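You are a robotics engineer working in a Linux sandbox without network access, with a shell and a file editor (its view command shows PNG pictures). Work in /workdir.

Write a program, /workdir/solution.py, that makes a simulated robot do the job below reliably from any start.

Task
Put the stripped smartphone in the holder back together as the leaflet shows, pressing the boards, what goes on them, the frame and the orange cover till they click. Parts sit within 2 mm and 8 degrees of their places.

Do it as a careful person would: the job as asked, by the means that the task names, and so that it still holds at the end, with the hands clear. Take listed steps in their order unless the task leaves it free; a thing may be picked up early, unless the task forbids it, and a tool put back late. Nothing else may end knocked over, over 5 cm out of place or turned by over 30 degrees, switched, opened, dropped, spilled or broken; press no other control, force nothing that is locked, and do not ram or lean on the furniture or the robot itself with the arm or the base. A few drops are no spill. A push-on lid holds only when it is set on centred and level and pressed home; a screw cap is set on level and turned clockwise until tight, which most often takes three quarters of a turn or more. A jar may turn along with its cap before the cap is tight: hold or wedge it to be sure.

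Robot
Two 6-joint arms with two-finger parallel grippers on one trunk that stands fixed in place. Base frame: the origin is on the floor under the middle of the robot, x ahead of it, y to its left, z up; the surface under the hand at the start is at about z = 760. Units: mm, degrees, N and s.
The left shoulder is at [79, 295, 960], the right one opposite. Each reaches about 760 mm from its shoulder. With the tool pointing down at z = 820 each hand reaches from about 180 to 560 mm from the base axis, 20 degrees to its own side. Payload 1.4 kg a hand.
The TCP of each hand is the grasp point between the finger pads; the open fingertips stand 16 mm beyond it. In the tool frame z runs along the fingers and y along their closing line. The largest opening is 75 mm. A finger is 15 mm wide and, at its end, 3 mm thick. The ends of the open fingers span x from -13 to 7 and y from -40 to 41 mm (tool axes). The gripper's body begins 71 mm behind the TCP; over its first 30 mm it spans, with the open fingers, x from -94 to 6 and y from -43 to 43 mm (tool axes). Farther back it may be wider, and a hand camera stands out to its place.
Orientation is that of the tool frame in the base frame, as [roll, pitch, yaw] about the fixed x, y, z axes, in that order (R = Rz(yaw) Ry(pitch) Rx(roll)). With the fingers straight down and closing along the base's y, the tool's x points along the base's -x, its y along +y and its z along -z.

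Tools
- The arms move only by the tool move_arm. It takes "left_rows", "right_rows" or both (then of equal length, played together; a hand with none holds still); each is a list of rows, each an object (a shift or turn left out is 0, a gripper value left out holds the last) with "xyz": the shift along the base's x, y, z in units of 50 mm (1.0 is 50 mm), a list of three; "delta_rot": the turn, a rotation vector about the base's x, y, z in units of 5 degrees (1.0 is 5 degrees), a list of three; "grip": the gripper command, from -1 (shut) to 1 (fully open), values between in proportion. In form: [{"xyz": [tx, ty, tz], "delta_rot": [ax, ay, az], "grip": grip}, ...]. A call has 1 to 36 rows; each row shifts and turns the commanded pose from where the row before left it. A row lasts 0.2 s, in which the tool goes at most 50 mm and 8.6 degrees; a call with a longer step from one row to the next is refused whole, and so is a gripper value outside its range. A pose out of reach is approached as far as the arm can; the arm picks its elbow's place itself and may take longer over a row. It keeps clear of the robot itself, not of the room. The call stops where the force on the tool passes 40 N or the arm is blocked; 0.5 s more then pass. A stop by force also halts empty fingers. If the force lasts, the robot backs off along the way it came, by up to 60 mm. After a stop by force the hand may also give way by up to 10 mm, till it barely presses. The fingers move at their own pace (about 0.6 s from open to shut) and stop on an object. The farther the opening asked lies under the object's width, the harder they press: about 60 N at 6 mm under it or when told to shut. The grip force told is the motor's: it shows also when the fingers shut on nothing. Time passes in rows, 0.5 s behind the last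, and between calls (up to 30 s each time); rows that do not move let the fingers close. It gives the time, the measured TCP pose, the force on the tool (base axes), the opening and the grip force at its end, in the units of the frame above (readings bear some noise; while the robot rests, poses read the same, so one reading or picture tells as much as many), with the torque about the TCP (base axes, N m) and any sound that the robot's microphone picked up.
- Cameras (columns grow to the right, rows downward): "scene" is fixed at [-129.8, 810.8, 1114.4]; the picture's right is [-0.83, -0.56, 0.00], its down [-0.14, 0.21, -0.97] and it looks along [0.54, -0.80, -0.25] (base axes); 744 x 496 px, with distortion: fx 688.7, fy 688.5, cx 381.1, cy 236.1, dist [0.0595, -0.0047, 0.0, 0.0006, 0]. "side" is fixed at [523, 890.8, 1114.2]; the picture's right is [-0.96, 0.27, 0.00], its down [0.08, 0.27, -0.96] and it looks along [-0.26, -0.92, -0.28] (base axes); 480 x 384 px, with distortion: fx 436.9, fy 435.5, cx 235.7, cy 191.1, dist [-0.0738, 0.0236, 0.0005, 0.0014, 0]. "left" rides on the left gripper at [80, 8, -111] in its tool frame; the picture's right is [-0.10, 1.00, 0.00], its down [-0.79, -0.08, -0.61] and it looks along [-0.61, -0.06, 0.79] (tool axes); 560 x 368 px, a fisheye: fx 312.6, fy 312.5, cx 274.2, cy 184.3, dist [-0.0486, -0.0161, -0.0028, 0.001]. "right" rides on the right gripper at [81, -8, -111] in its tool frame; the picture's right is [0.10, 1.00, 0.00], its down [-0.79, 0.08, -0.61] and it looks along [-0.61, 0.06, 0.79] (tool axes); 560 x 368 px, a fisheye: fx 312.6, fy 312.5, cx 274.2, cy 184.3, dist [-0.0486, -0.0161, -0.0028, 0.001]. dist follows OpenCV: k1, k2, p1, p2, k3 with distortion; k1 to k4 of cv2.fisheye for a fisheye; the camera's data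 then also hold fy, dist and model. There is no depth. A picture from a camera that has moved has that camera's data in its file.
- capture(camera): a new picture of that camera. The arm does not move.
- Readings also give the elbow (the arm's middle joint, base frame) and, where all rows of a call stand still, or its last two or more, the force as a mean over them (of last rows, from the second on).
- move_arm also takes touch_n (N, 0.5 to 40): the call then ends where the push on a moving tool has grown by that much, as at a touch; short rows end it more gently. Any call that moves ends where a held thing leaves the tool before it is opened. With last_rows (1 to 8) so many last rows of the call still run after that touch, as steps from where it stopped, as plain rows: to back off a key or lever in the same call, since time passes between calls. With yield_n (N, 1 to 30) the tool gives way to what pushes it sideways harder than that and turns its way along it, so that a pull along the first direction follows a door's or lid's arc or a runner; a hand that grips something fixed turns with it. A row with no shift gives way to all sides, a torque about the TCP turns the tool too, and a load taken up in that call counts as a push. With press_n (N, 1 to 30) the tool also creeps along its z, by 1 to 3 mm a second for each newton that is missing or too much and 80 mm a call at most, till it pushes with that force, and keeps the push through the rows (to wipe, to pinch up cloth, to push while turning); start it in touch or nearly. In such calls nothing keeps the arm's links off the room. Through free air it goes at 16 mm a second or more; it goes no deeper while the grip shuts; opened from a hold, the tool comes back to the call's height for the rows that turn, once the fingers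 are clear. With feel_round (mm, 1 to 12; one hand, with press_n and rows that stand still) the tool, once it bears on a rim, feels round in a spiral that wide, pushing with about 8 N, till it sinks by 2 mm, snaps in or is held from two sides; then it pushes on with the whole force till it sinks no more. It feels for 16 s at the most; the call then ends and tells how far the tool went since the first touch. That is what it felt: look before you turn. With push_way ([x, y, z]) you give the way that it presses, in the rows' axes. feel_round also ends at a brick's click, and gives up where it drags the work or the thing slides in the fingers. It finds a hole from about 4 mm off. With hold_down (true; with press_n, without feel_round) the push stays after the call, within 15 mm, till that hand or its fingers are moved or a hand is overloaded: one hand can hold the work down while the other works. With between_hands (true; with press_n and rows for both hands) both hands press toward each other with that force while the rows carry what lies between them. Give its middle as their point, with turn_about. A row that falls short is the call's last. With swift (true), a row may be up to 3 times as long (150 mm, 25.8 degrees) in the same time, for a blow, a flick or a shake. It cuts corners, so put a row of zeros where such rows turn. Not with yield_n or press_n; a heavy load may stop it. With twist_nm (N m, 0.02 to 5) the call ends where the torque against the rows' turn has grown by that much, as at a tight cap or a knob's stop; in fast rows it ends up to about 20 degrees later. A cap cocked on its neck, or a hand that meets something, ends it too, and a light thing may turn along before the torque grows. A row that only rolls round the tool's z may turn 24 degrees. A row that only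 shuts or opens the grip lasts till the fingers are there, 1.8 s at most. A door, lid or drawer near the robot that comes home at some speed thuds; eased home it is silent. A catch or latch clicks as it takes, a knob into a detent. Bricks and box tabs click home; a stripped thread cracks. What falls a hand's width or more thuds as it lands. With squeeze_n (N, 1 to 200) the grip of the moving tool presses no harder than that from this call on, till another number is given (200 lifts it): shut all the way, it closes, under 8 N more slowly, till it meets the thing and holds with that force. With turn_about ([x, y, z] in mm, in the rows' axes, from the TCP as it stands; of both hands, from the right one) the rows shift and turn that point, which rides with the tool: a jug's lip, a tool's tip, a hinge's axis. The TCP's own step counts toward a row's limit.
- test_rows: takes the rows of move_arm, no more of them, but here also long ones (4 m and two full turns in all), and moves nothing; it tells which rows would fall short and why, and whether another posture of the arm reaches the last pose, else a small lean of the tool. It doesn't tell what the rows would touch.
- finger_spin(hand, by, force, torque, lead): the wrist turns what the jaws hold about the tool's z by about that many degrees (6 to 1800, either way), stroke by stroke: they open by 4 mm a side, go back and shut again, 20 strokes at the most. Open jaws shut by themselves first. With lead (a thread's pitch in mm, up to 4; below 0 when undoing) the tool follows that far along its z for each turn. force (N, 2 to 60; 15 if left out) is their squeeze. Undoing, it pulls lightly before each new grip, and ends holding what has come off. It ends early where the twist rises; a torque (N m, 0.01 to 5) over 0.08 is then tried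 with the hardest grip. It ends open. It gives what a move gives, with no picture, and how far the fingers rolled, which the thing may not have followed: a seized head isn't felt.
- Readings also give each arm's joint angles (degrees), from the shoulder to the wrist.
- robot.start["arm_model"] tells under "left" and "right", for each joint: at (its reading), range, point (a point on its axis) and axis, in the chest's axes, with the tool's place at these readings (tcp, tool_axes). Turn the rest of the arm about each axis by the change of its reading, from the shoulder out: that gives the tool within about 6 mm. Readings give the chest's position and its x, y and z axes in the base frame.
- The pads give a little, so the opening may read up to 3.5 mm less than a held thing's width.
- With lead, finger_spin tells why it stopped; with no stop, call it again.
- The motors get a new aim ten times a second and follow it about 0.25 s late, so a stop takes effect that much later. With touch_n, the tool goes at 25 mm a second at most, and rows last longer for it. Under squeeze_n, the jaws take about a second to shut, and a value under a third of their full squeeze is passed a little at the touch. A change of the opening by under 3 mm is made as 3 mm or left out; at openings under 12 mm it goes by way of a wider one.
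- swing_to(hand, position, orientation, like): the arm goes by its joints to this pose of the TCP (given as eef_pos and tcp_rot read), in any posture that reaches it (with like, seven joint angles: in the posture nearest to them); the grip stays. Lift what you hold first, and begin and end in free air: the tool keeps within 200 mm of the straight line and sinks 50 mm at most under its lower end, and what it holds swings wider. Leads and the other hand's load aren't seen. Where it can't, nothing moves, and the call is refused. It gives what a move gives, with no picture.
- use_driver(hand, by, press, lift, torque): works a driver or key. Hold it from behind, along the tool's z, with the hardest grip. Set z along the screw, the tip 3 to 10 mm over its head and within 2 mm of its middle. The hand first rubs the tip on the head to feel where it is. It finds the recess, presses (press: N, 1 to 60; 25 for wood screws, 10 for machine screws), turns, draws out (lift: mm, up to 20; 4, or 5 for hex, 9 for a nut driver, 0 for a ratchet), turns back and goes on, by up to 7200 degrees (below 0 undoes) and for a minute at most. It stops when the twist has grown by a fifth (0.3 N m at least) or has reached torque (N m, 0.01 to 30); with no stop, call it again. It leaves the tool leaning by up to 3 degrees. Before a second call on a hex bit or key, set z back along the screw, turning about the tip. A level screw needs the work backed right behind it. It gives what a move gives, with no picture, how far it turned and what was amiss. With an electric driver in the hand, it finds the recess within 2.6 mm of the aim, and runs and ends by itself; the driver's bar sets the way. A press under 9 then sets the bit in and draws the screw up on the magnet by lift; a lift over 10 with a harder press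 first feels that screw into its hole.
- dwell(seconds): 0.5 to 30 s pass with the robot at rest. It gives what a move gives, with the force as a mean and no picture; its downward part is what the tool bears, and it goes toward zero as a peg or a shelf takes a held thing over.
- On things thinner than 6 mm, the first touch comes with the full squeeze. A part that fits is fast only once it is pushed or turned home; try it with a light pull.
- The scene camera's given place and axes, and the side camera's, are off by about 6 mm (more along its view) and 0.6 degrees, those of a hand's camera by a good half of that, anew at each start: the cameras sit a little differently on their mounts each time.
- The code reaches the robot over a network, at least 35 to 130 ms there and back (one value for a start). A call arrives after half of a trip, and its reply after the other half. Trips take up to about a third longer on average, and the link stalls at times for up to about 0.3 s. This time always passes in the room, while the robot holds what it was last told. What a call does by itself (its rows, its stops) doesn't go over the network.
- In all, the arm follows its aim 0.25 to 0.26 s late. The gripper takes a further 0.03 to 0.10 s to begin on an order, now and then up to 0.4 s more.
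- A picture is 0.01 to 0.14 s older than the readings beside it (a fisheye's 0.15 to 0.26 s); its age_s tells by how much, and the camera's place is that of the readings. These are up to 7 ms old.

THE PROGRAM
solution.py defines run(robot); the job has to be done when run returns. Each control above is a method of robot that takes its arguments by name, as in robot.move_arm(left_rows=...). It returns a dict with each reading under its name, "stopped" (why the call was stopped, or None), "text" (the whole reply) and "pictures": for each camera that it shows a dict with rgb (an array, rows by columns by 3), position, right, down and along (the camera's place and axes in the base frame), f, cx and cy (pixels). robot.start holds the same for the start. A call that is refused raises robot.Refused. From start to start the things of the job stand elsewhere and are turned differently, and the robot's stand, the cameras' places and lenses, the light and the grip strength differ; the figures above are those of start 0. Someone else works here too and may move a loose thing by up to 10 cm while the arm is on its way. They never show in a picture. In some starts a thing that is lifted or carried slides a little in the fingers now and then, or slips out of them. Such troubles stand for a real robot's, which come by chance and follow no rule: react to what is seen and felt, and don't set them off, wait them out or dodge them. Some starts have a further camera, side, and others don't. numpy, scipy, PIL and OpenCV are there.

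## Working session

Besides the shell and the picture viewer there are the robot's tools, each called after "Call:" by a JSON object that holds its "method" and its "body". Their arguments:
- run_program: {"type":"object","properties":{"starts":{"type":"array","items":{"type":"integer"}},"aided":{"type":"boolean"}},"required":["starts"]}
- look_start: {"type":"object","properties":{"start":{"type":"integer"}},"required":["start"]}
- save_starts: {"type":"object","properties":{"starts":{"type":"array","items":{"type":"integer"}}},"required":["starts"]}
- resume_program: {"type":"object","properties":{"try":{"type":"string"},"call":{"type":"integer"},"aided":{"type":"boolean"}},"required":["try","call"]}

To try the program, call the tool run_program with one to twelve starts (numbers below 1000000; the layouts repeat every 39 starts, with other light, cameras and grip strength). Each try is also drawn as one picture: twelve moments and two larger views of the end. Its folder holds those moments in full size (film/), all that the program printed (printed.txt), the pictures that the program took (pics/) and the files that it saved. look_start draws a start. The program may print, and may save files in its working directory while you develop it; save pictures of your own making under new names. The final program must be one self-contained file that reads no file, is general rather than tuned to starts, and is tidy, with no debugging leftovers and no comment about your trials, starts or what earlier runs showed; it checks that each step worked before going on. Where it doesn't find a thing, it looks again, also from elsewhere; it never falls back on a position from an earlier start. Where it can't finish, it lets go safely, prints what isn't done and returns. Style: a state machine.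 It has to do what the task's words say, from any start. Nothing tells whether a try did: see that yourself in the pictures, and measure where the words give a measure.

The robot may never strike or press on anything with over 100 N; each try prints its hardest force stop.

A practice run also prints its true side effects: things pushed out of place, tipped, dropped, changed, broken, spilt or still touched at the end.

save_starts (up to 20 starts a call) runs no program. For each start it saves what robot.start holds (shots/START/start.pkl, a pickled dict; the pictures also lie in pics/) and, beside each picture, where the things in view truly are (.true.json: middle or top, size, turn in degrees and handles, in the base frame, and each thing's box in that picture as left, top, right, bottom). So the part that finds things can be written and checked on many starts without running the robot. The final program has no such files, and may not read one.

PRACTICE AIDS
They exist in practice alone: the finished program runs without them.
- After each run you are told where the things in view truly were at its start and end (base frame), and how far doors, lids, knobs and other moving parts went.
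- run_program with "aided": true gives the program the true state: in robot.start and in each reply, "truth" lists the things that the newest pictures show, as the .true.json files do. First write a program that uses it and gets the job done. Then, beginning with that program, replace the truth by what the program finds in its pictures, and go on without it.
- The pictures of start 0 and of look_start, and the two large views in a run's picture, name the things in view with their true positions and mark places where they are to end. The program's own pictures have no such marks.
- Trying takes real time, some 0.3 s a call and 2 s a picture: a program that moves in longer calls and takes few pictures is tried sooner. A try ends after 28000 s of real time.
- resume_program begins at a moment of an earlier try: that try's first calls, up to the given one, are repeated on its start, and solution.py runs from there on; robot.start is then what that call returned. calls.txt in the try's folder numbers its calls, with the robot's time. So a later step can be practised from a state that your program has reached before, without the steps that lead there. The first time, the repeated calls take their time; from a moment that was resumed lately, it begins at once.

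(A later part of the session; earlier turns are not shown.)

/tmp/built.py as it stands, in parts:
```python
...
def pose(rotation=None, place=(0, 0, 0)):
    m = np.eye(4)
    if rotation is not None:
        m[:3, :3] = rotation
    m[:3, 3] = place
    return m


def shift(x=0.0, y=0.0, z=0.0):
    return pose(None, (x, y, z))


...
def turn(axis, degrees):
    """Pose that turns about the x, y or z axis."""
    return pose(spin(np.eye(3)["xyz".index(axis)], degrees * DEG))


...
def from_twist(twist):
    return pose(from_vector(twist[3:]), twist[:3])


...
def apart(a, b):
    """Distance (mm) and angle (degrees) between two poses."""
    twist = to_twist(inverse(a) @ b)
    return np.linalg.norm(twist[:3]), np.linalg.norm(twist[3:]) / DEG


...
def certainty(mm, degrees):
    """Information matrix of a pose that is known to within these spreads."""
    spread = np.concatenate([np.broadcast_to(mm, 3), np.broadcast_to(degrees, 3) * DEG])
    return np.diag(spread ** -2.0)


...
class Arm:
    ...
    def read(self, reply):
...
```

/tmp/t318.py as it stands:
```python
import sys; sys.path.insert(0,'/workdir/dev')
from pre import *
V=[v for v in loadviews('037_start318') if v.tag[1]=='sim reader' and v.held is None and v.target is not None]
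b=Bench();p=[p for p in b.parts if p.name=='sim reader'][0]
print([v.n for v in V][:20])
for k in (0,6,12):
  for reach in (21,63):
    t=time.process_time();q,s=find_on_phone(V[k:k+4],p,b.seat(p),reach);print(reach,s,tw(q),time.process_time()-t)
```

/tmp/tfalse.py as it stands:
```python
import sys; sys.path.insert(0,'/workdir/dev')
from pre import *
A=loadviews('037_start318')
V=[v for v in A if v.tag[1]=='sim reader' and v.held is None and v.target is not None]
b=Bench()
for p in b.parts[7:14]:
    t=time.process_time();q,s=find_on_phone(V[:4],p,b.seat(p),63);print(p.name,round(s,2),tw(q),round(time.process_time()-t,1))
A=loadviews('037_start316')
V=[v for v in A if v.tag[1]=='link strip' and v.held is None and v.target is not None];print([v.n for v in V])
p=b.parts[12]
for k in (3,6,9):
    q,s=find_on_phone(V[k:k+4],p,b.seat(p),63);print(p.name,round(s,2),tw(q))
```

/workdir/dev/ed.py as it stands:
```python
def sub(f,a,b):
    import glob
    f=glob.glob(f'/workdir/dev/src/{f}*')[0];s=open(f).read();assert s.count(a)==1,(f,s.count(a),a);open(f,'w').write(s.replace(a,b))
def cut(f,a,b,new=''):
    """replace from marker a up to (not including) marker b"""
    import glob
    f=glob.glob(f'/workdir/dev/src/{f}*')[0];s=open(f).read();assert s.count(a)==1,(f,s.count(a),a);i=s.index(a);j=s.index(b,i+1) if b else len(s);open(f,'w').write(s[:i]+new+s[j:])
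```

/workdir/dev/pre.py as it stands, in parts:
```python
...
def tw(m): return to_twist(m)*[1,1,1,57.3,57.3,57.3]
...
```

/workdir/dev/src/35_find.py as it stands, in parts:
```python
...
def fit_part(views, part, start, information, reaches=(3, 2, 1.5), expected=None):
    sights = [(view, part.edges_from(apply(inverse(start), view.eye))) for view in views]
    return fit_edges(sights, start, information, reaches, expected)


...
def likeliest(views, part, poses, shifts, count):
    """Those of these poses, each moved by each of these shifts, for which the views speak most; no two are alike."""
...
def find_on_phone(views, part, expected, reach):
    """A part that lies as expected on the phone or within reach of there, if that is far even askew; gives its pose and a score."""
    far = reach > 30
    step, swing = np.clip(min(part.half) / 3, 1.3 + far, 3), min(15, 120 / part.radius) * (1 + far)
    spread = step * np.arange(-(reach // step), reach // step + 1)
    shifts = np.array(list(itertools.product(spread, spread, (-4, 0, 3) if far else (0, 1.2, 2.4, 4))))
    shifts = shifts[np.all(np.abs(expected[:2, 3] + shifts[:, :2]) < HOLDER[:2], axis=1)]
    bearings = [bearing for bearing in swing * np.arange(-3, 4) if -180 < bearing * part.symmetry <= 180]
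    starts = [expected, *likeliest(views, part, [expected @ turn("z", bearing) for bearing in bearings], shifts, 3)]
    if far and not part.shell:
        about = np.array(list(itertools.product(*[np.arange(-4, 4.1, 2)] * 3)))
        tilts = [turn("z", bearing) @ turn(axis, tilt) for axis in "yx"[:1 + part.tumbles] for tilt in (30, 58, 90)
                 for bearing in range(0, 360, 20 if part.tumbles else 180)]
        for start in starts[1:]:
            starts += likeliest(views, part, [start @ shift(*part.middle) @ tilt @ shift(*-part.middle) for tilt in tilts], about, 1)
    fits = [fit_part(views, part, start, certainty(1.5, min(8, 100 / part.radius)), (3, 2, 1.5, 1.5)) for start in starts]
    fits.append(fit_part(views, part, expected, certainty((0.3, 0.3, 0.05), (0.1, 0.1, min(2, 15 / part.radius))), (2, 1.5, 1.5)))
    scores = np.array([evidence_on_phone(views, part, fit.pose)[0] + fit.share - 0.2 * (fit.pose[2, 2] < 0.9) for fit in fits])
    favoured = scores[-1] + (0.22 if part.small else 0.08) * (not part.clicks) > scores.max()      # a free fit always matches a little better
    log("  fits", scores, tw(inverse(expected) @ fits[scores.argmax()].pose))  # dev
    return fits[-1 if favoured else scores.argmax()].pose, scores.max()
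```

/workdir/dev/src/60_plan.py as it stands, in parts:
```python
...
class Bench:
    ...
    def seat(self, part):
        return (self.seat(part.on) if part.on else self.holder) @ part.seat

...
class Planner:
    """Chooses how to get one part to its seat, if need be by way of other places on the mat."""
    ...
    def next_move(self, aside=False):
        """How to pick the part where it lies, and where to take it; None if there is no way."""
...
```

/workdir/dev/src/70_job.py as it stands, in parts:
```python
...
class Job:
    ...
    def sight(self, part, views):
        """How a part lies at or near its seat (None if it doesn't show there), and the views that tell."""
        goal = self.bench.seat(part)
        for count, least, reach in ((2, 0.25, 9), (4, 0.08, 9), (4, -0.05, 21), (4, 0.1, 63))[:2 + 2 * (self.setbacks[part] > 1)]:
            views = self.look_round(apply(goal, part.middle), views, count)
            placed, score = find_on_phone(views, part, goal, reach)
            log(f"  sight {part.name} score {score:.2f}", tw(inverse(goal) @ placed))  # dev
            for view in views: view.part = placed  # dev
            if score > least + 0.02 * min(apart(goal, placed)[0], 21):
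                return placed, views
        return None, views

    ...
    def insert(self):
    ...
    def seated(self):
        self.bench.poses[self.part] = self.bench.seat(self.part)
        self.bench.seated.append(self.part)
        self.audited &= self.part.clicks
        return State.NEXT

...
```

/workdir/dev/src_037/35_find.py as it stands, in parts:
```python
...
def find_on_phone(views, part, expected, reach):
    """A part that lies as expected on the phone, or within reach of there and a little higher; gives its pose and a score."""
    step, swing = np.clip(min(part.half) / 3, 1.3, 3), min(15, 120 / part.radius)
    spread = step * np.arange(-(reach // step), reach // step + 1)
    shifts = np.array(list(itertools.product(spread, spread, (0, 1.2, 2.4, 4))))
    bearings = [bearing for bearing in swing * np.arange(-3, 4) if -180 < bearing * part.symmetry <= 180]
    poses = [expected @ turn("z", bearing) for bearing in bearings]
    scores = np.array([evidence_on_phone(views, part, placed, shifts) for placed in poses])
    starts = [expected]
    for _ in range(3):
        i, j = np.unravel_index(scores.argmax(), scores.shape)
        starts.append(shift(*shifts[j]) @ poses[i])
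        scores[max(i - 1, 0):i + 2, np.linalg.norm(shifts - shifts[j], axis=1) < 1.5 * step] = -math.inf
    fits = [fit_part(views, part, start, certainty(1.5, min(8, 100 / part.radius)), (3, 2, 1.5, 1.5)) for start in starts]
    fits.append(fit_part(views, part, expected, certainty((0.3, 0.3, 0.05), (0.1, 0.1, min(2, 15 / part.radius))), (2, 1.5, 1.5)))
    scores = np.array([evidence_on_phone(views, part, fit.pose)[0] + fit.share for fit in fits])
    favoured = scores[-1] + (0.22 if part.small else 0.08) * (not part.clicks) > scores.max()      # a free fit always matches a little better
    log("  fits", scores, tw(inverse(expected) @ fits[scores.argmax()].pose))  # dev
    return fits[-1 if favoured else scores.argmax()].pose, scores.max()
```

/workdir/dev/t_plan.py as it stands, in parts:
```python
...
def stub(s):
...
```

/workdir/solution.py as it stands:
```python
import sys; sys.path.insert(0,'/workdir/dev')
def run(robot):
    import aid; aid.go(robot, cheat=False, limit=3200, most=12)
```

View /tmp/a.png

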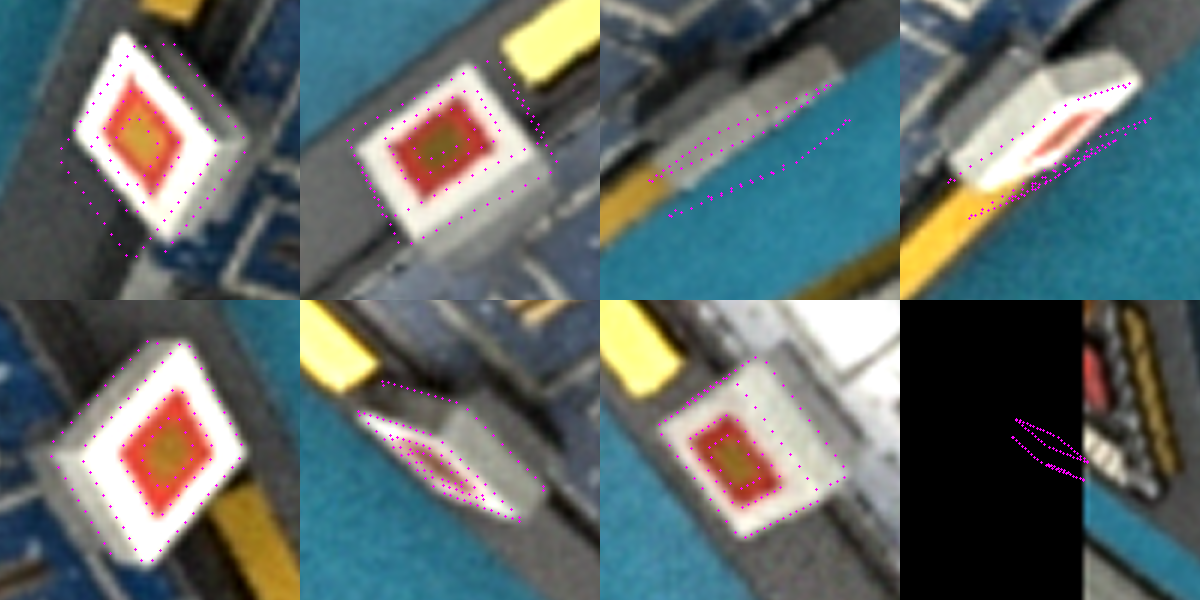

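```bash
cd /workdir/dev; python - <<'E'
from ed import *
sub('35',''' + fit.share - 0.2 * (fit.pose[2, 2] < 0.9) for fit in fits])''',''' + fit.share for fit in fits])''')
cut('35','        about = np.array(list(itertools.product(*[np.arange(-4, 4.1, 2)] * 3)))','    fits = [fit_part(views, part, start, certainty(1.5',
'''        about = np.array(list(itertools.product(*[np.arange(-3, 3.1, 1.5)] * 3)))
        for start, axis, tilt in itertools.product(starts[1:3], "yx"[:1 + part.tumbles], (30, 55, 90)):
            askew = [turn("z", bearing) @ turn(axis, tilt) for bearing in range(0, 360, 20 if part.tumbles else 180)]
            starts += likeliest(views, part, [start @ shift(*part.middle) @ lie @ shift(*-part.middle) for lie in askew], about, 2)
''')
sub('70','0.02 * min(apart(goal, placed)[0], 21)','0.02 * min(apart(goal, placed)[0], 16)')
E
python /tmp/t318.py | grep ^63 & python /tmp/tfalse.py | cut -c1-100; wait
```

```text
63 0.5146463592518007 [28.56 30.94 22.29 36.94 37.57 83.87] 7.478603566
63 0.5114611947767993 [28.58 31.06 22.16 37.49 36.16 84.23] 7.808519858
63 0.722256260938883 [28.56 30.96 22.15 37.25 37.2  84.14] 5.886160581999999
shield can 0.13 [ -15.49   58.26   22.18   23.98 -108.64 -112.24] 9.2
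wide camera 0.05 [ -25.02   69.79   14.66   21.1   -74.92 -128.51] 5.6
main camera -0.07 [35.62 29.53 16.16 52.28 34.71 74.05] 6.1
loudspeaker 0.01 [  36.96  -30.17   16.35   46.98   -3.03 -172.9 ] 6.6
battery 0.3 [ 0.86 -8.76 24.45 -0.06 54.63  0.64] 4.5
link strip 0.13 [   6.81  -72.89   21.04   77.55    8.75 -149.81] 5.1
connector clip 0.11 [ 17.85  56.34  25.75  23.87 -22.77 -86.27] 6.4
[655, 657, 659, 661, 704, 706, 708, 756, 758, 760, 762, 764, 766, 795, 797, 799, 802, 804, 806, 808,
link strip 0.42 [  1.04 -12.21  20.81   0.06  -4.    -0.67]
link strip 0.19 [  4.06 -14.35  22.94 -82.95   5.62 154.22]
link strip 0.27 [-16.3   32.35  23.33 -14.32  88.3   17.36]
```

```bash
cd /workdir/dev; cat /tmp/t6.py; cat > /tmp/t7.py <<'E'
import sys; sys.path.insert(0,'/workdir/dev')
from t_plan import *
for lay in (6,2,7,3,30):
    arms,bench=stub(lay)[:2] if isinstance(stub(lay)[0],list) else stub(lay)[::-1][:2]
    for p in bench.parts[:6]: bench.poses[p]=bench.seat(p);bench.seated.append(p)
    p=bench.parts[6]
    bench.poses[p]=from_twist(np.array([28.56,30.94,22.29,36.94*DEG,37.57*DEG,83.87*DEG]))
    h=Planner(bench,arms,p).next_move();print(lay,h and (h.kind,round(h.cost,1),h.settled is not None and tw(h.settled)))
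E
python /tmp/t7.py
```

```text
import sys; sys.path.insert(0,'/workdir/dev')
from t_plan import *
for L in map(int,sys.argv[1:]):
  arms,b=stub(L);print(L,O[L])
  for p in b.parts:
    pl=Planner(b,arms,p);b.poses[p]=b.seat(p)@shift(1,1,1.3)
    h=pl.next_move();print('  ',p.name,len(pl.holds),d(pl.holds[0]) if pl.holds else None,pl.holds[0].raised,[w.tolist() for w in pl.holds[0].ways],'|',d(h))
    b.poses[p]=b.seat(p);b.seated.append(p)
6 (('right', 0, -90, 5), np.float64(-3.3), array([-110.  ,   60.  ,    0.  ,   -0.  ,    0.  ,  150.01]))
2 (('left', 0, -90, 8), np.float64(16.0), array([-151.6 ,  -20.93,    7.55,   52.39,   90.74,   90.74]))
7 (('right', 0, -90, 8), np.float64(16.0), array([-149.07,   58.4 ,    7.55,   29.58, -110.41, -110.41]))
3 (('right', 0, -90, 9), np.float64(18.5), array([-149.07,   58.4 ,    7.55,   29.58, -110.41, -110.41]))
30 (('left', 0, -90, 9), np.float64(18.5), array([-148.4 ,  -79.08,    7.55,   80.93,  -46.73,  -46.73]))
```

```bash
cd /workdir/dev; rm -rf src_038; cp -r src src_038; sed -i 's/limit=3200, most=12/limit=2500, most=9/' ../solution.py; cat ../solution.py; python build.py /tmp/built.py && python -c "import ast;ast.parse(open('/tmp/built.py').read())"; python /tmp/t6.py 3 30 | cut -c1-170
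```

```text
import sys; sys.path.insert(0,'/workdir/dev')
def run(robot):
    import aid; aid.go(robot, cheat=False, limit=2500, most=9)
unused: []
undefined: []
2596 lines; longest 142
3 (575, 75)
   headphone module 16 ('left', 1, 0, 4, -0.5, 0.0) 0 [[-1.0, 1.0], [1.0, 1.0], [-1.0, -1.0]] | ('right', 1, 0, 4, -0.4, np.float64(22.9))
   selfie camera 45 ('left', 0, 90, -3, -1.5, 0.0) 0 [[-1.0, 1.0], [1.0, 1.0], [-1.0, -1.0]] | ('left', 0, 90, -3, -1.3, np.float64(19.1))
   earpiece 23 ('left', 1, 0, 4, -0.7, 0.0) 0 [[1.0, 1.0], [-1.0, 1.0], [-1.0, -1.0]] | ('left', 1, 0, 4, -0.7, np.float64(16.95))
   vibration motor 29 ('right', 1, 0, 3, -1.2, 0.0) 0 [[-1.0, -1.0], [1.0, -1.0], [-1.0, 1.0]] | ('right', 1, 0, 3, -1.2, np.float64(19.85))
   charging board 41 ('right', 1, 0, 2, -2.4, 0.0) 0 [[-1.0, -1.0], [1.0, -1.0], [-1.0, 1.0]] | ('right', 1, 0, 2, -2.2, 17)
   logic board 40 ('right', 0, -90, -3, -3.2, 0.0) 0 [[-1.0, 1.0], [-1.0, -1.0], [1.0, 1.0], [1.0, -1.0]] | ('right', 0, -90, -3, -2.5, 60)
   sim reader 18 ('right', 1, 0, 3, -0.0, 0.0) 0 [[-1.0, 1.0], [-1.0, -1.0]] | ('right', 1, 0, 4, 0.1, np.float64(25.1))
   shield can 30 ('right', 1, 0, 3, -0.4, 0.0) 0 [[-1.0, 1.0], [-1.0, -1.0], [1.0, -1.0], [1.0, 1.0]] | ('right', 1, 0, 3, -0.4, np.float64(24.05))
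   wide camera 19 ('right', 0, -90, -3, 1.0, 0.0) 0 [[-1.0, 1.0]] | ('right', 1, 0, 4, 2.3, np.float64(20.0))
   main camera 48 ('left', 0, 90, -3, -2.8, 0.0) 0 [[-1.0, 1.0], [-1.0, -1.0]] | ('left', 0, 90, -3, -2.0, np.float64(21.9))
   loudspeaker 44 ('right', 1, 0, 2, -1.8, 0.0) 0 [[-1.0, -1.0], [1.0, -1.0], [-1.0, 1.0]] | ('right', 1, 0, 2, -1.8, 28)
   battery 23 ('right', 0, -90, -3, -2.9, 0.0) 0 [[-1.0, -1.0], [1.0, -1.0], [-1.0, 1.0], [1.0, 1.0]] | ('right', 0, -90, -3, -2.6, np.float64(58.0))
   link strip 37 ('right', 0, -90, -3, -2.5, 0.0) 0 [[1.0, 1.0], [1.0, -1.0], [-1.0, 1.0], [-1.0, -1.0]] | ('right', 0, -90, -3, 3.9, 17)
   connector clip 39 ('right', 0, -90, -3, -2.0, 0.0) 0 [[1.0, 1.0], [1.0, -1.0], [-1.0, 1.0], [-1.0, -1.0]] | ('right', 0, -90, -3, -1.3, 39.8)
   mid frame 19 ('right', 0, -90, -3, -5.7, 0.0) 0 [[-1.0, -1.0], [-1.0, 1.0], [1.0, -1.0], [1.0, 1.0]] | ('right', 0, -90, -3, -5.3, 65.6)
   rear cover 17 ('right', 0, -90, -3, -5.8, 0.0) 0 [[-1.0, -1.0], [-1.0, 1.0]] | ('right', 0, -90, -3, -4.4, np.float64(69.05))
30 (625, 225)
   headphone module 10 ('left', 1, 0, 4, -1.2, 0.0) 0 [[-1.0, 1.0], [1.0, 1.0], [-1.0, -1.0]] | ('left', 1, 0, 4, -1.2, np.float64(22.9))
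   selfie camera 14 ('left', 1, 0, 3, -1.0, 0.0) 0 [[-1.0, 1.0], [1.0, 1.0], [-1.0, -1.0]] | ('left', 1, 0, 3, -1.0, np.float64(19.1))
   earpiece 7 ('left', 1, 0, 4, -0.7, 0.0) 0 [[1.0, 1.0], [-1.0, 1.0], [-1.0, -1.0], [1.0, -1.0]] | ('left', 1, 0, 4, -0.7, np.float64(16.95))
   vibration motor 5 ('left', 1, 0, 4, 1.4, 0.0) 0 [[-1.0, -1.0], [-1.0, 1.0]] | ('left', 1, 0, 4, 2.1, np.float64(19.85))
   charging board 5 ('left', 1, 0, 4, -0.1, 0.0) 0 [[-1.0, -1.0], [-1.0, 1.0]] | ('left', 1, 0, 4, 0.6, 17)
   logic board 16 ('left', 1, 0, 3, 1.1, 0.0) 0 [[1.0, 1.0], [-1.0, 1.0], [-1.0, -1.0], [1.0, -1.0]] | ('left', 1, 0, 3, 1.1, 22)
   sim reader 10 ('left', 1, 0, 4, 0.0, 0.0) 0 [[1.0, 1.0], [-1.0, 1.0], [-1.0, -1.0], [1.0, -1.0]] | ('left', 1, 0, 4, 0.0, np.float64(25.1))
   shield can 8 ('left', 1, 0, 3, -0.4, 0.0) 0 [[-1.0, 1.0], [-1.0, -1.0], [1.0, 1.0]] | ('left', 1, 0, 3, -0.3, np.float64(24.05))
   wide camera 10 ('left', 1, 0, 4, 0.5, 0.0) 0 [[-1.0, 1.0], [1.0, 1.0], [-1.0, -1.0]] | ('left', 1, 0, 4, 1.7, np.float64(20.0))
   main camera 13 ('left', 1, 0, 3, -2.3, 0.0) 0 [[-1.0, 1.0], [1.0, 1.0], [-1.0, -1.0]] | ('left', 1, 0, 3, -2.1, np.float64(21.9))
   loudspeaker 9 ('left', 1, 0, 4, -0.2, 0.0) 0 [[-1.0, -1.0], [-1.0, 1.0]] | ('left', 1, 0, 4, -0.1, 28)
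   battery 5 ('left', 1, 0, 4, -1.4, 0.0) 0 [[-1.0, -1.0], [1.0, -1.0], [-1.0, 1.0], [1.0, 1.0]] | ('left', 1, 0, 4, -1.4, np.float64(62.0))
   link strip 44 ('left', 0, 90, -3, 2.5, 0.0) 10 [[-1.0, 1.0], [-1.0, -1.0]] | None
   connector clip 14 ('left', 1, 0, 3, 0.3, 0.0) 0 [[1.0, 1.0], [1.0, -1.0], [-1.0, 1.0], [-1.0, -1.0]] | ('left', 1, 0, 3, 0.4, 18.9)
   mid frame 22 ('left', 0, 90, -3, -0.8, 0.0) 10 [[-1.0, 1.0], [-1.0, -1.0]] | ('left', 1, 0, 4, 13.1, 66.5, '->', -150.0, -40.0, 0, 0)
   rear cover 25 ('left', 0, 90, -3, -1.3, 0.0) 10 [[-1.0, 1.0], [-1.0, -1.0]] | None
```

Call:
{"method": "run_program", "body": {"starts": [323,324,325,326,327,328,329,330,331,332,333,334]}}

```text
start 323: the program ran to its end; ended at 1534 s after 1059 calls; force stops 0; side effects: none; picture: runs/038_start323/film.png
truly, at the start (base frame, mm): earpiece middle [411.0, 409.0, 769.0], turned 139.0 degrees; selfie camera middle [340.0, 33.0, 769.0], turned -53.0 degrees; headphone module middle [577.0, 64.0, 769.0], turned 12.0 degrees; vibration motor middle [426.0, 317.0, 769.0], turned -160.0 degrees; slim battery middle [474.0, -50.0, 769.0], turned 32.0 degrees; logic board middle [525.0, 275.0, 776.0], turned -90.0 degrees; charging board middle [540.0, 5.0, 776.0], turned -90.0 degrees; main camera middle [566.0, 343.0, 769.0], turned 132.0 degrees; wide camera middle [305.0, 351.0, 765.0], turned 120.0 degrees; shield can middle [360.0, 275.0, 775.0], turned -90.0 degrees; sim reader middle [360.0, 155.0, 775.0], turned -90.0 degrees; loudspeaker middle [329.0, 275.0, 769.0], turned 16.0 degrees; link strip middle [396.0, -110.0, 769.0], turned 51.0 degrees; connector clip middle [413.0, 65.0, 775.0], turned -90.0 degrees; mid frame middle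 [500.0, 385.0, 771.0], turned -90.0 degrees; rear cover middle [551.0, -176.0, 771.0], turned 79.0 degrees
truly, at the end (base frame, mm): headphone module middle [527.0, 198.0, 788.0], turned 90.0 degrees; slim battery middle [510.0, 125.0, 788.0], turned -90.0 degrees; logic board middle [510.0, 171.0, 788.0], turned -90.0 degrees; charging board middle [505.0, 86.0, 788.0], turned -90.0 degrees; shield can middle [499.0, 162.0, 789.0], turned -90.0 degrees; sim reader middle [524.0, 163.0, 789.0], turned -89.0 degrees; loudspeaker middle [498.0, 86.0, 790.0], turned -90.0 degrees; link strip middle [512.0, 125.0, 790.0], turned 91.0 degrees; connector clip middle [512.0, 160.0, 793.0], turned -90.0 degrees; mid frame middle [510.0, 140.0, 790.0], turned -90.0 degrees; rear cover middle [510.0, 140.0, 792.0], turned -90.0 degrees; job board middle [455.0, 140.0, 766.0], turned -90.0 degrees; picture frame strut middle [525.0, -526.0, 798.0], turned to 0.0 degrees (shut -88.0, open 0.0); phone chassis middle [510.0, 140.0, 785.0], turned -90.0 degrees; phone holder middle [510.0, 133.0, 775.0], turned -90.0 degrees; picture frame middle [603.0, -526.0, 818.0], turned 90.0 degrees
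truly, parts that move: picture frame strut turns from -88 (shut) to 0 (open) degrees: 0 at the start, 0 to 0 on the way, 0 at the end
The phone is assembled.

start 324: the program ran to its end; ended at 1791 s after 1126 calls; force stops 0; side effects: none; picture: runs/038_start324/film.png
truly, at the start (base frame, mm): earpiece middle [596.0, 167.0, 769.0], turned 163.0 degrees; selfie camera middle [357.0, -74.0, 763.0], turned 37.0 degrees; headphone module middle [425.0, 140.0, 769.0], turned -168.0 degrees; vibration motor middle [423.0, 8.0, 769.0], turned 10.0 degrees; slim battery middle [478.0, -232.0, 769.0], turned 115.0 degrees; logic board middle [575.0, 125.0, 776.0], turned -90.0 degrees; charging board middle [590.0, -145.0, 776.0], turned -90.0 degrees; main camera middle [558.0, 274.0, 769.0], turned 67.0 degrees; wide camera middle [527.0, 316.0, 769.0], turned 162.0 degrees; shield can middle [410.0, 125.0, 775.0], turned -90.0 degrees; sim reader middle [410.0, 5.0, 775.0], turned -90.0 degrees; loudspeaker middle [438.0, 39.0, 769.0], turned 148.0 degrees; link strip middle [375.0, -203.0, 766.0], turned 144.0 degrees; connector clip middle [463.0, -85.0, 775.0], turned -90.0 degrees; mid frame middle [465.0, 306.0, 771.0], turned 103.0 degrees; rear cover middle [587.0, -341.0, 771.0], turned 67.0 degrees
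truly, at the end (base frame, mm): slim battery middle [560.0, -25.0, 788.0], turned -90.0 degrees; logic board middle [560.0, 21.0, 788.0], turned -90.0 degrees; charging board middle [554.0, -64.0, 788.0], turned -90.0 degrees; main camera middle [547.0, 31.0, 791.0], turned -90.0 degrees; wide camera middle [572.0, 31.0, 790.0], turned 0.0 degrees; link strip middle [561.0, -25.0, 790.0], turned 90.0 degrees; mid frame middle [560.0, -10.0, 790.0], turned -90.0 degrees; rear cover middle [560.0, -10.0, 792.0], turned -90.0 degrees
The phone is assembled.

start 325: the program ran to its end; ended at 1527 s after 1094 calls; force stops 0; side effects: none; picture: runs/038_start325/film.png
truly, at the start (base frame, mm): earpiece middle [575.0, 230.0, 769.0], turned -55.0 degrees; selfie camera middle [371.0, 293.0, 769.0], turned 48.0 degrees; headphone module middle [323.0, -62.0, 769.0], turned 12.0 degrees; vibration motor middle [326.0, 316.0, 769.0], turned -37.0 degrees; slim battery middle [328.0, -2.0, 769.0], turned -45.0 degrees; logic board middle [525.0, 275.0, 776.0], turned -90.0 degrees; charging board middle [540.0, 5.0, 776.0], turned -90.0 degrees; main camera middle [429.0, 313.0, 769.0], turned 37.0 degrees; wide camera middle [569.0, 115.0, 769.0], turned 129.0 degrees; shield can middle [360.0, 275.0, 775.0], turned -90.0 degrees; sim reader middle [361.0, 155.0, 776.0], turned -92.0 degrees; loudspeaker middle [566.0, 255.0, 769.0], turned 178.0 degrees; link strip middle [355.0, 134.0, 770.0], turned -125.0 degrees; connector clip middle [413.0, 65.0, 775.0], turned -90.0 degrees; mid frame middle [519.0, 411.0, 771.0], turned 94.0 degrees; rear cover middle [458.0, -119.0, 771.0], turned 25.0 degrees
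truly, at the end (base frame, mm): earpiece middle [510.0, 202.0, 788.0], turned -90.0 degrees; selfie camera middle [493.0, 200.0, 788.0], turned 90.0 degrees; vibration motor middle [528.0, 86.0, 788.0], turned -48.0 degrees; slim battery middle [510.0, 126.0, 788.0], turned -90.0 degrees; logic board middle [510.0, 171.0, 788.0], turned -90.0 degrees; charging board middle [504.0, 87.0, 788.0], turned -90.0 degrees; main camera middle [498.0, 181.0, 791.0], turned 0.0 degrees; wide camera middle [522.0, 182.0, 790.0], turned 90.0 degrees; shield can middle [499.0, 163.0, 789.0], turned -91.0 degrees; sim reader middle [523.0, 163.0, 789.0], turned -91.0 degrees; loudspeaker middle [497.0, 87.0, 790.0], turned 90.0 degrees; link strip middle [511.0, 126.0, 790.0], turned 90.0 degrees; connector clip middle [511.0, 160.0, 793.0], turned -91.0 degrees; mid frame middle [510.0, 141.0, 790.0], turned -90.0 degrees; rear cover middle [510.0, 141.0, 792.0], turned -90.0 degrees; job board middle [455.0, 140.0, 766.0], turned -90.0 degrees
The phone is assembled.

start 326: the program ran to its end; ended at 1610 s after 990 calls; force stops 0; side effects: none; picture: runs/038_start326/film.png
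truly, at the start (base frame, mm): earpiece middle [229.0, -179.0, 769.0], turned 104.0 degrees; selfie camera middle [216.0, 107.0, 766.0], turned 55.0 degrees; headphone module middle [274.0, -193.0, 769.0], turned 90.0 degrees; vibration motor middle [335.0, -34.0, 769.0], turned -23.0 degrees; slim battery middle [299.0, -255.0, 769.0], turned -132.0 degrees; logic board middle [425.0, 75.0, 776.0], turned -90.0 degrees; charging board middle [440.0, -195.0, 776.0], turned -90.0 degrees; main camera middle [231.0, 30.0, 769.0], turned -140.0 degrees; wide camera middle [474.0, -49.0, 769.0], turned 40.0 degrees; shield can middle [260.0, 75.0, 775.0], turned -90.0 degrees; sim reader middle [260.0, -45.0, 775.0], turned -90.0 degrees; loudspeaker middle [461.0, 74.0, 769.0], turned 28.0 degrees; link strip middle [238.0, -66.0, 769.0], turned 103.0 degrees; connector clip middle [313.0, -135.0, 775.0], turned -90.0 degrees; mid frame middle [354.0, 247.0, 771.0], turned -17.0 degrees; rear cover middle [329.0, -375.0, 771.0], turned -14.0 degrees
truly, at the end (base frame, mm): selfie camera middle [393.0, 0.0, 788.0], turned 0.0 degrees; vibration motor middle [428.0, -115.0, 788.0], turned 2.0 degrees; slim battery middle [410.0, -75.0, 788.0], turned -90.0 degrees; logic board middle [410.0, -29.0, 788.0], turned -90.0 degrees; charging board middle [404.0, -114.0, 788.0], turned -91.0 degrees; main camera middle [398.0, -19.0, 791.0], turned -180.0 degrees; wide camera middle [422.0, -19.0, 790.0], turned 0.0 degrees; shield can middle [399.0, -38.0, 789.0], turned -90.0 degrees; sim reader middle [423.0, -37.0, 789.0], turned -88.0 degrees; loudspeaker middle [397.0, -114.0, 790.0], turned 91.0 degrees; link strip middle [411.0, -75.0, 790.0], turned 90.0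 degrees; connector clip middle [411.0, -40.0, 793.0], turned -90.0 degrees; mid frame middle [410.0, -60.0, 790.0], turned -90.0 degrees; rear cover middle [410.0, -60.0, 792.0], turned -90.0 degrees; job board middle [355.0, -60.0, 766.0], turned -90.0 degrees; phone chassis middle [410.0, -60.0, 785.0], turned -90.0 degrees
The phone is assembled.

start 327: the program ran to its end; ended at 2204 s after 1297 calls; force stops 1, the hardest at 40 N; side effects: none; picture: runs/038_start327/film.png
truly, at the start (base frame, mm): earpiece middle [371.0, -122.0, 769.0], turned 175.0 degrees; selfie camera middle [313.0, -21.0, 769.0], turned 154.0 degrees; headphone module middle [222.0, 147.0, 769.0], turned -40.0 degrees; vibration motor middle [217.0, -138.0, 765.0], turned 89.0 degrees; slim battery middle [307.0, 170.0, 769.0], turned 94.0 degrees; logic board middle [425.0, 175.0, 776.0], turned -90.0 degrees; charging board middle [440.0, -95.0, 776.0], turned -90.0 degrees; main camera middle [429.0, 383.0, 763.0], turned 137.0 degrees; wide camera middle [406.0, -124.0, 769.0], turned 150.0 degrees; shield can middle [260.0, 175.0, 775.0], turned -90.0 degrees; sim reader middle [260.0, 55.0, 775.0], turned -90.0 degrees; loudspeaker middle [403.0, 150.0, 769.0], turned 177.0 degrees; link strip middle [232.0, 52.0, 766.0], turned 134.0 degrees; connector clip middle [313.0, -35.0, 775.0], turned -90.0 degrees; mid frame middle [352.0, 273.0, 771.0], turned -170.0 degrees; rear cover middle [380.0, -236.0, 771.0], turned 6.0 degrees
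truly, at the end (base frame, mm): earpiece middle [411.0, 101.0, 788.0], turned -90.0 degrees; selfie camera middle [394.0, 99.0, 788.0], turned 90.0 degrees; headphone module middle [428.0, 98.0, 788.0], turned -90.0 degrees; slim battery middle [411.0, 25.0, 788.0], turned -90.0 degrees; logic board middle [411.0, 70.0, 788.0], turned -90.0 degrees; charging board middle [404.0, -14.0, 788.0], turned -91.0 degrees; main camera middle [398.0, 80.0, 791.0], turned 91.0 degrees; wide camera middle [423.0, 80.0, 790.0], turned 90.0 degrees; shield can middle [399.0, 62.0, 789.0], turned -91.0 degrees; sim reader middle [424.0, 62.0, 789.0], turned -89.0 degrees; loudspeaker middle [397.0, -14.0, 790.0], turned 90.0 degrees; link strip middle [232.0, 49.0, 769.0], turned 130.0 degrees; connector clip middle [412.0, 59.0, 793.0], turned -92.0 degrees; mid frame middle [344.0, 51.0, 779.0], turned -90.0 degrees; rear cover middle [411.0, 40.0, 792.0], turned -90.0 degrees; picture frame strut middle [425.0, -626.0, 798.0], turned to 0.0 degrees (shut -88.0, open 0.0)
truly, parts that move: picture frame strut turns from -88 (shut) to 0 (open) degrees: 0 at the start, 0 to 0 on the way, 0 at the end
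Not done: vibration motor, link strip, a part that came unclicked

start 328: the program ran to its end; ended at 1193 s after 829 calls; force stops 0; side effects: none; picture: runs/038_start328/film.png
truly, at the start (base frame, mm): earpiece middle [479.0, 223.0, 769.0], turned 104.0 degrees; selfie camera middle [398.0, -197.0, 769.0], turned -128.0 degrees; headphone module middle [389.0, 117.0, 769.0], turned 117.0 degrees; vibration motor middle [604.0, -247.0, 769.0], turned -146.0 degrees; slim battery middle [466.0, -264.0, 769.0], turned -94.0 degrees; logic board middle [575.0, 125.0, 776.0], turned -90.0 degrees; charging board middle [590.0, -145.0, 776.0], turned -90.0 degrees; main camera middle [496.0, 308.0, 769.0], turned 108.0 degrees; wide camera middle [395.0, 211.0, 769.0], turned 50.0 degrees; shield can middle [410.0, 125.0, 775.0], turned -90.0 degrees; sim reader middle [410.0, 5.0, 775.0], turned -90.0 degrees; loudspeaker middle [378.0, -106.0, 769.0], turned -49.0 degrees; link strip middle [440.0, -157.0, 769.0], turned -123.0 degrees; connector clip middle [463.0, -85.0, 775.0], turned -90.0 degrees; mid frame middle [590.0, 290.0, 771.0], turned 104.0 degrees; rear cover middle [550.0, -255.0, 771.0], turned -90.0 degrees
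truly, at the end (base frame, mm): selfie camera middle [543.0, 50.0, 788.0], turned -90.0 degrees; headphone module middle [577.0, 48.0, 788.0], turned 90.0 degrees; vibration motor middle [578.0, -65.0, 788.0], turned -136.0 degrees; slim battery middle [560.0, -25.0, 788.0], turned -90.0 degrees; logic board middle [560.0, 21.0, 788.0], turned -90.0 degrees; charging board middle [554.0, -64.0, 788.0], turned -91.0 degrees; main camera middle [547.0, 31.0, 791.0], turned 90.0 degrees; shield can middle [548.0, 12.0, 789.0], turned -90.0 degrees; sim reader middle [573.0, 13.0, 789.0], turned -91.0 degrees; loudspeaker middle [547.0, -64.0, 790.0], turned -91.0 degrees; link strip middle [561.0, -25.0, 790.0], turned 90.0 degrees; connector clip middle [561.0, 10.0, 793.0], turned -89.0 degrees; mid frame middle [560.0, -10.0, 790.0], turned -90.0 degrees; rear cover middle [560.0, -10.0, 792.0], turned -90.0 degrees
The phone is assembled.

start 329: the program ran to its end; ended at 1408 s after 991 calls; force stops 0; side effects: none; picture: runs/038_start329/film.png
truly, at the start (base frame, mm): earpiece middle [279.0, 325.0, 769.0], turned -24.0 degrees; selfie camera middle [284.0, 192.0, 769.0], turned -157.0 degrees; headphone module middle [235.0, 169.0, 769.0], turned 179.0 degrees; vibration motor middle [257.0, 232.0, 769.0], turned 82.0 degrees; slim battery middle [322.0, -146.0, 769.0], turned 95.0 degrees; logic board middle [425.0, 175.0, 776.0], turned -90.0 degrees; charging board middle [440.0, -95.0, 776.0], turned -90.0 degrees; main camera middle [347.0, 316.0, 769.0], turned 139.0 degrees; wide camera middle [226.0, -11.0, 769.0], turned 71.0 degrees; shield can middle [260.0, 175.0, 775.0], turned -90.0 degrees; sim reader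 middle [260.0, 55.0, 775.0], turned -90.0 degrees; loudspeaker middle [455.0, 163.0, 769.0], turned -90.0 degrees; link strip middle [348.0, 156.0, 769.0], turned -96.0 degrees; connector clip middle [313.0, -35.0, 775.0], turned -90.0 degrees; mid frame middle [400.0, 285.0, 771.0], turned -90.0 degrees; rear cover middle [404.0, -269.0, 771.0], turned -42.0 degrees
truly, at the end (base frame, mm): slim battery middle [411.0, 25.0, 788.0], turned -90.0 degrees; logic board middle [411.0, 71.0, 788.0], turned -90.0 degrees; charging board middle [404.0, -14.0, 788.0], turned -91.0 degrees; main camera middle [398.0, 81.0, 791.0], turned 91.0 degrees; wide camera middle [423.0, 81.0, 790.0], turned 0.0 degrees; loudspeaker middle [397.0, -14.0, 790.0], turned -91.0 degrees; link strip middle [412.0, 25.0, 790.0], turned -90.0 degrees; mid frame middle [411.0, 40.0, 790.0], turned -90.0 degrees; rear cover middle [411.0, 40.0, 792.0], turned -90.0 degrees; picture frame strut middle [425.0, -626.0, 798.0], turned to 0.0 degrees (shut -88.0, open 0.0); job board middle [355.0, 40.0, 766.0], turned -90.0 degrees; phone chassis middle [411.0, 40.0, 785.0], turned -90.0 degrees; phone holder middle [411.0, 33.0, 775.0], turned -90.0 degrees; suction cup middle [600.0, 340.0, 781.0], turned 90.0 degrees; picture frame middle [503.0, -626.0, 818.0], turned 90.0 degrees; leaflet middle [595.0, 80.0, 893.0], turned -90.0 degrees
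truly, parts that move: picture frame strut turns from -88 (shut) to 0 (open) degrees: 0 at the start, 0 to 0 on the way, 0 at the end
The phone is assembled.

start 330: the program ran to its end; ended at 2155 s after 1395 calls; force stops 0; side effects: none; picture: runs/038_start330/film.png
truly, at the start (base frame, mm): earpiece middle [371.0, 33.0, 769.0], turned 66.0 degrees; selfie camera middle [496.0, -86.0, 769.0], turned -91.0 degrees; headphone module middle [451.0, 204.0, 769.0], turned -120.0 degrees; vibration motor middle [643.0, -241.0, 765.0], turned 89.0 degrees; slim battery middle [409.0, -183.0, 769.0], turned -161.0 degrees; logic board middle [575.0, 125.0, 776.0], turned -90.0 degrees; charging board middle [590.0, -145.0, 776.0], turned -90.0 degrees; main camera middle [435.0, 158.0, 769.0], turned -45.0 degrees; wide camera middle [606.0, 259.0, 769.0], turned 114.0 degrees; shield can middle [410.0, 125.0, 775.0], turned -90.0 degrees; sim reader middle [410.0, 5.0, 775.0], turned -90.0 degrees; loudspeaker middle [533.0, 185.0, 769.0], turned -97.0 degrees; link strip middle [558.0, -182.0, 769.0], turned 48.0 degrees; connector clip middle [463.0, -85.0, 775.0], turned -90.0 degrees; mid frame middle [506.0, 312.0, 771.0], turned 12.0 degrees; rear cover middle [501.0, -326.0, 771.0], turned -69.0 degrees
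truly, at the end (base frame, mm): vibration motor middle [577.0, -64.0, 788.0], turned 134.0 degrees; slim battery middle [560.0, -24.0, 788.0], turned -90.0 degrees; logic board middle [560.0, 21.0, 788.0], turned -90.0 degrees; charging board middle [553.0, -63.0, 788.0], turned -90.0 degrees; main camera middle [547.0, 31.0, 791.0], turned 179.0 degrees; shield can middle [548.0, 13.0, 789.0], turned -91.0 degrees; sim reader middle [573.0, 13.0, 789.0], turned -88.0 degrees; loudspeaker middle [546.0, -63.0, 790.0], turned -89.0 degrees; link strip middle [561.0, -24.0, 790.0], turned 91.0 degrees; connector clip middle [561.0, 10.0, 793.0], turned -93.0 degrees; mid frame middle [560.0, -9.0, 790.0], turned -90.0 degrees; rear cover middle [560.0, -9.0, 792.0], turned -90.0 degrees
Not done: vibration motor

start 331: the program ran to its end; ended at 1856 s after 1276 calls; force stops 0; side effects: none; picture: runs/038_start331/film.png
truly, at the start (base frame, mm): earpiece middle [470.0, -173.0, 769.0], turned 53.0 degrees; selfie camera middle [386.0, 278.0, 769.0], turned 25.0 degrees; headphone module middle [405.0, 196.0, 769.0], turned 158.0 degrees; vibration motor middle [431.0, 305.0, 769.0], turned -6.0 degrees; slim battery middle [629.0, -178.0, 769.0], turned 97.0 degrees; logic board middle [575.0, 175.0, 776.0], turned -90.0 degrees; charging board middle [590.0, -95.0, 776.0], turned -90.0 degrees; main camera middle [393.0, -23.0, 769.0], turned 94.0 degrees; wide camera middle [623.0, 126.0, 769.0], turned 29.0 degrees; shield can middle [410.0, 175.0, 775.0], turned -90.0 degrees; sim reader middle [410.0, 55.0, 775.0], turned -90.0 degrees; loudspeaker middle [485.0, -36.0, 769.0], turned 113.0 degrees; link strip middle [441.0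, 108.0, 769.0], turned 152.0 degrees; connector clip middle [463.0, -35.0, 775.0], turned -90.0 degrees; mid frame middle [573.0, 334.0, 771.0], turned -73.0 degrees; rear cover middle [588.0, -276.0, 770.0], turned -177.0 degrees
truly, at the end (base frame, mm): selfie camera middle [542.0, 100.0, 788.0], turned 0.0 degrees; headphone module middle [576.0, 98.0, 788.0], turned 91.0 degrees; vibration motor middle [577.0, -15.0, 788.0], turned -23.0 degrees; slim battery middle [560.0, 25.0, 788.0], turned -90.0 degrees; logic board middle [559.0, 71.0, 788.0], turned -90.0 degrees; charging board middle [554.0, -13.0, 788.0], turned -88.0 degrees; main camera middle [547.0, 81.0, 791.0], turned 90.0 degrees; wide camera middle [571.0, 82.0, 790.0], turned 90.0 degrees; shield can middle [548.0, 63.0, 789.0], turned -88.0 degrees; sim reader middle [573.0, 63.0, 789.0], turned -90.0 degrees; loudspeaker middle [547.0, -14.0, 790.0], turned 90.0 degrees; link strip middle [561.0, 26.0, 790.0], turned 91.0 degrees; connector clip middle [561.0, 60.0, 793.0], turned -90.0 degrees; mid frame middle [560.0, 41.0, 790.0], turned -90.0 degrees; rear cover middle [560.0, 41.0, 792.0], turned -90.0 degrees
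The phone is assembled.

start 332: the program ran to its end; ended at 1371 s after 879 calls; force stops 0; side effects: none; picture: runs/038_start332/film.png
truly, at the start (base frame, mm): earpiece middle [506.0, -106.0, 769.0], turned -136.0 degrees; selfie camera middle [310.0, -65.0, 763.0], turned 84.0 degrees; headphone module middle [401.0, 269.0, 769.0], turned -49.0 degrees; vibration motor middle [360.0, -170.0, 769.0], turned 85.0 degrees; slim battery middle [416.0, -145.0, 769.0], turned -110.0 degrees; logic board middle [525.0, 175.0, 776.0], turned -90.0 degrees; charging board middle [540.0, -95.0, 776.0], turned -90.0 degrees; main camera middle [365.0, 119.0, 769.0], turned 89.0 degrees; wide camera middle [395.0, -11.0, 769.0], turned -123.0 degrees; shield can middle [360.0, 175.0, 775.0], turned -90.0 degrees; sim reader middle [360.0, 55.0, 775.0], turned -90.0 degrees; loudspeaker middle [462.0, -294.0, 767.0], turned 155.0 degrees; link strip middle [329.0, 15.0, 766.0], turned -141.0 degrees; connector clip middle [413.0, -35.0, 775.0], turned -90.0 degrees; mid frame middle [517.0, 359.0, 771.0], turned 63.0 degrees; rear cover middle [553.0, -271.0, 771.0], turned -93.0 degrees
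truly, at the end (base frame, mm): slim battery middle [510.0, 25.0, 788.0], turned -90.0 degrees; logic board middle [510.0, 71.0, 788.0], turned -90.0 degrees; main camera middle [497.0, 81.0, 791.0], turned 90.0 degrees; wide camera middle [522.0, 81.0, 790.0], turned -90.0 degrees; link strip middle [511.0, 25.0, 790.0], turned 90.0 degrees; mid frame middle [510.0, 40.0, 790.0], turned -90.0 degrees; rear cover middle [510.0, 40.0, 792.0], turned -90.0 degrees; job board middle [455.0, 40.0, 766.0], turned -90.0 degrees; picture frame strut middle [525.0, -626.0, 798.0], turned to 0.0 degrees (shut -88.0, open 0.0); phone chassis middle [510.0, 40.0, 785.0], turned -90.0 degrees; phone holder middle [510.0, 33.0, 775.0], turned -90.0 degrees
truly, parts that move: picture frame strut turns from -88 (shut) to 0 (open) degrees: 0 at the start, 0 to 0 on the way, 0 at the end
The phone is assembled.

start 333: the program ran to its end; ended at 1559 s after 1010 calls; force stops 0; side effects: none; picture: runs/038_start333/film.png
truly, at the start (base frame, mm): earpiece middle [451.0, -169.0, 769.0], turned 5.0 degrees; selfie camera middle [567.0, -18.0, 769.0], turned -89.0 degrees; headphone module middle [412.0, -116.0, 769.0], turned 122.0 degrees; vibration motor middle [405.0, -200.0, 769.0], turned 61.0 degrees; slim battery middle [397.0, -265.0, 769.0], turned 93.0 degrees; logic board middle [525.0, 125.0, 776.0], turned -90.0 degrees; charging board middle [540.0, -145.0, 776.0], turned -90.0 degrees; main camera middle [335.0, 166.0, 769.0], turned 115.0 degrees; wide camera middle [420.0, 200.0, 769.0], turned -96.0 degrees; shield can middle [360.0, 125.0, 775.0], turned -90.0 degrees; sim reader middle [360.0, 5.0, 775.0], turned -90.0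 degrees; loudspeaker middle [341.0, -174.0, 769.0], turned 42.0 degrees; link strip middle [588.0, -269.0, 766.0], turned -121.0 degrees; connector clip middle [413.0, -85.0, 775.0], turned -90.0 degrees; mid frame middle [456.0, 310.0, 771.0], turned -87.0 degrees; rear cover middle [500.0, -255.0, 771.0], turned -90.0 degrees
truly, at the end (base frame, mm): slim battery middle [510.0, -25.0, 788.0], turned -90.0 degrees; logic board middle [510.0, 20.0, 788.0], turned -90.0 degrees; main camera middle [497.0, 30.0, 791.0], turned -90.0 degrees; wide camera middle [522.0, 31.0, 790.0], turned -91.0 degrees; link strip middle [511.0, -25.0, 790.0], turned -90.0 degrees; mid frame middle [510.0, -10.0, 790.0], turned -90.0 degrees; rear cover middle [510.0, -10.0, 792.0], turned -90.0 degrees; job board middle [455.0, -10.0, 766.0], turned -90.0 degrees
The phone is assembled.

start 334: the program ran to its end; ended at 1803 s after 1198 calls; force stops 0; side effects: none; picture: runs/038_start334/film.png
truly, at the start (base frame, mm): earpiece middle [393.0, -5.0, 769.0], turned -2.0 degrees; selfie camera middle [525.0, -143.0, 769.0], turned -123.0 degrees; headphone module middle [361.0, 173.0, 764.0], turned -69.0 degrees; vibration motor middle [630.0, -253.0, 769.0], turned 67.0 degrees; slim battery middle [446.0, -264.0, 769.0], turned -50.0 degrees; logic board middle [575.0, 125.0, 776.0], turned -90.0 degrees; charging board middle [590.0, -145.0, 776.0], turned -90.0 degrees; main camera middle [357.0, -79.0, 763.0], turned -124.0 degrees; wide camera middle [446.0, -196.0, 769.0], turned 81.0 degrees; shield can middle [410.0, 125.0, 775.0], turned -90.0 degrees; sim reader middle [410.0, 5.0, 775.0], turned -90.0 degrees; loudspeaker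 middle [388.0, 88.0, 769.0], turned 125.0 degrees; link strip middle [430.0, -47.0, 769.0], turned 111.0 degrees; connector clip middle [463.0, -85.0, 775.0], turned -90.0 degrees; mid frame middle [418.0, 242.0, 771.0], turned 5.0 degrees; rear cover middle [577.0, -314.0, 771.0], turned -87.0 degrees
truly, at the end (base frame, mm): earpiece middle [560.0, 51.0, 788.0], turned 90.0 degrees; headphone module middle [577.0, 48.0, 788.0], turned 90.0 degrees; slim battery middle [560.0, -25.0, 788.0], turned -90.0 degrees; logic board middle [560.0, 21.0, 788.0], turned -91.0 degrees; charging board middle [554.0, -64.0, 788.0], turned -90.0 degrees; main camera middle [547.0, 31.0, 791.0], turned -91.0 degrees; shield can middle [548.0, 12.0, 789.0], turned -92.0 degrees; sim reader middle [573.0, 13.0, 789.0], turned -89.0 degrees; loudspeaker middle [547.0, -64.0, 790.0], turned 90.0 degrees; link strip middle [561.0, -25.0, 790.0], turned 89.0 degrees; connector clip middle [561.0, 10.0, 793.0], turned -90.0 degrees; mid frame middle [560.0, -10.0, 790.0], turned -90.0 degrees; rear cover middle [560.0, -10.0, 792.0], turned -90.0 degrees
The phone is assembled.
```

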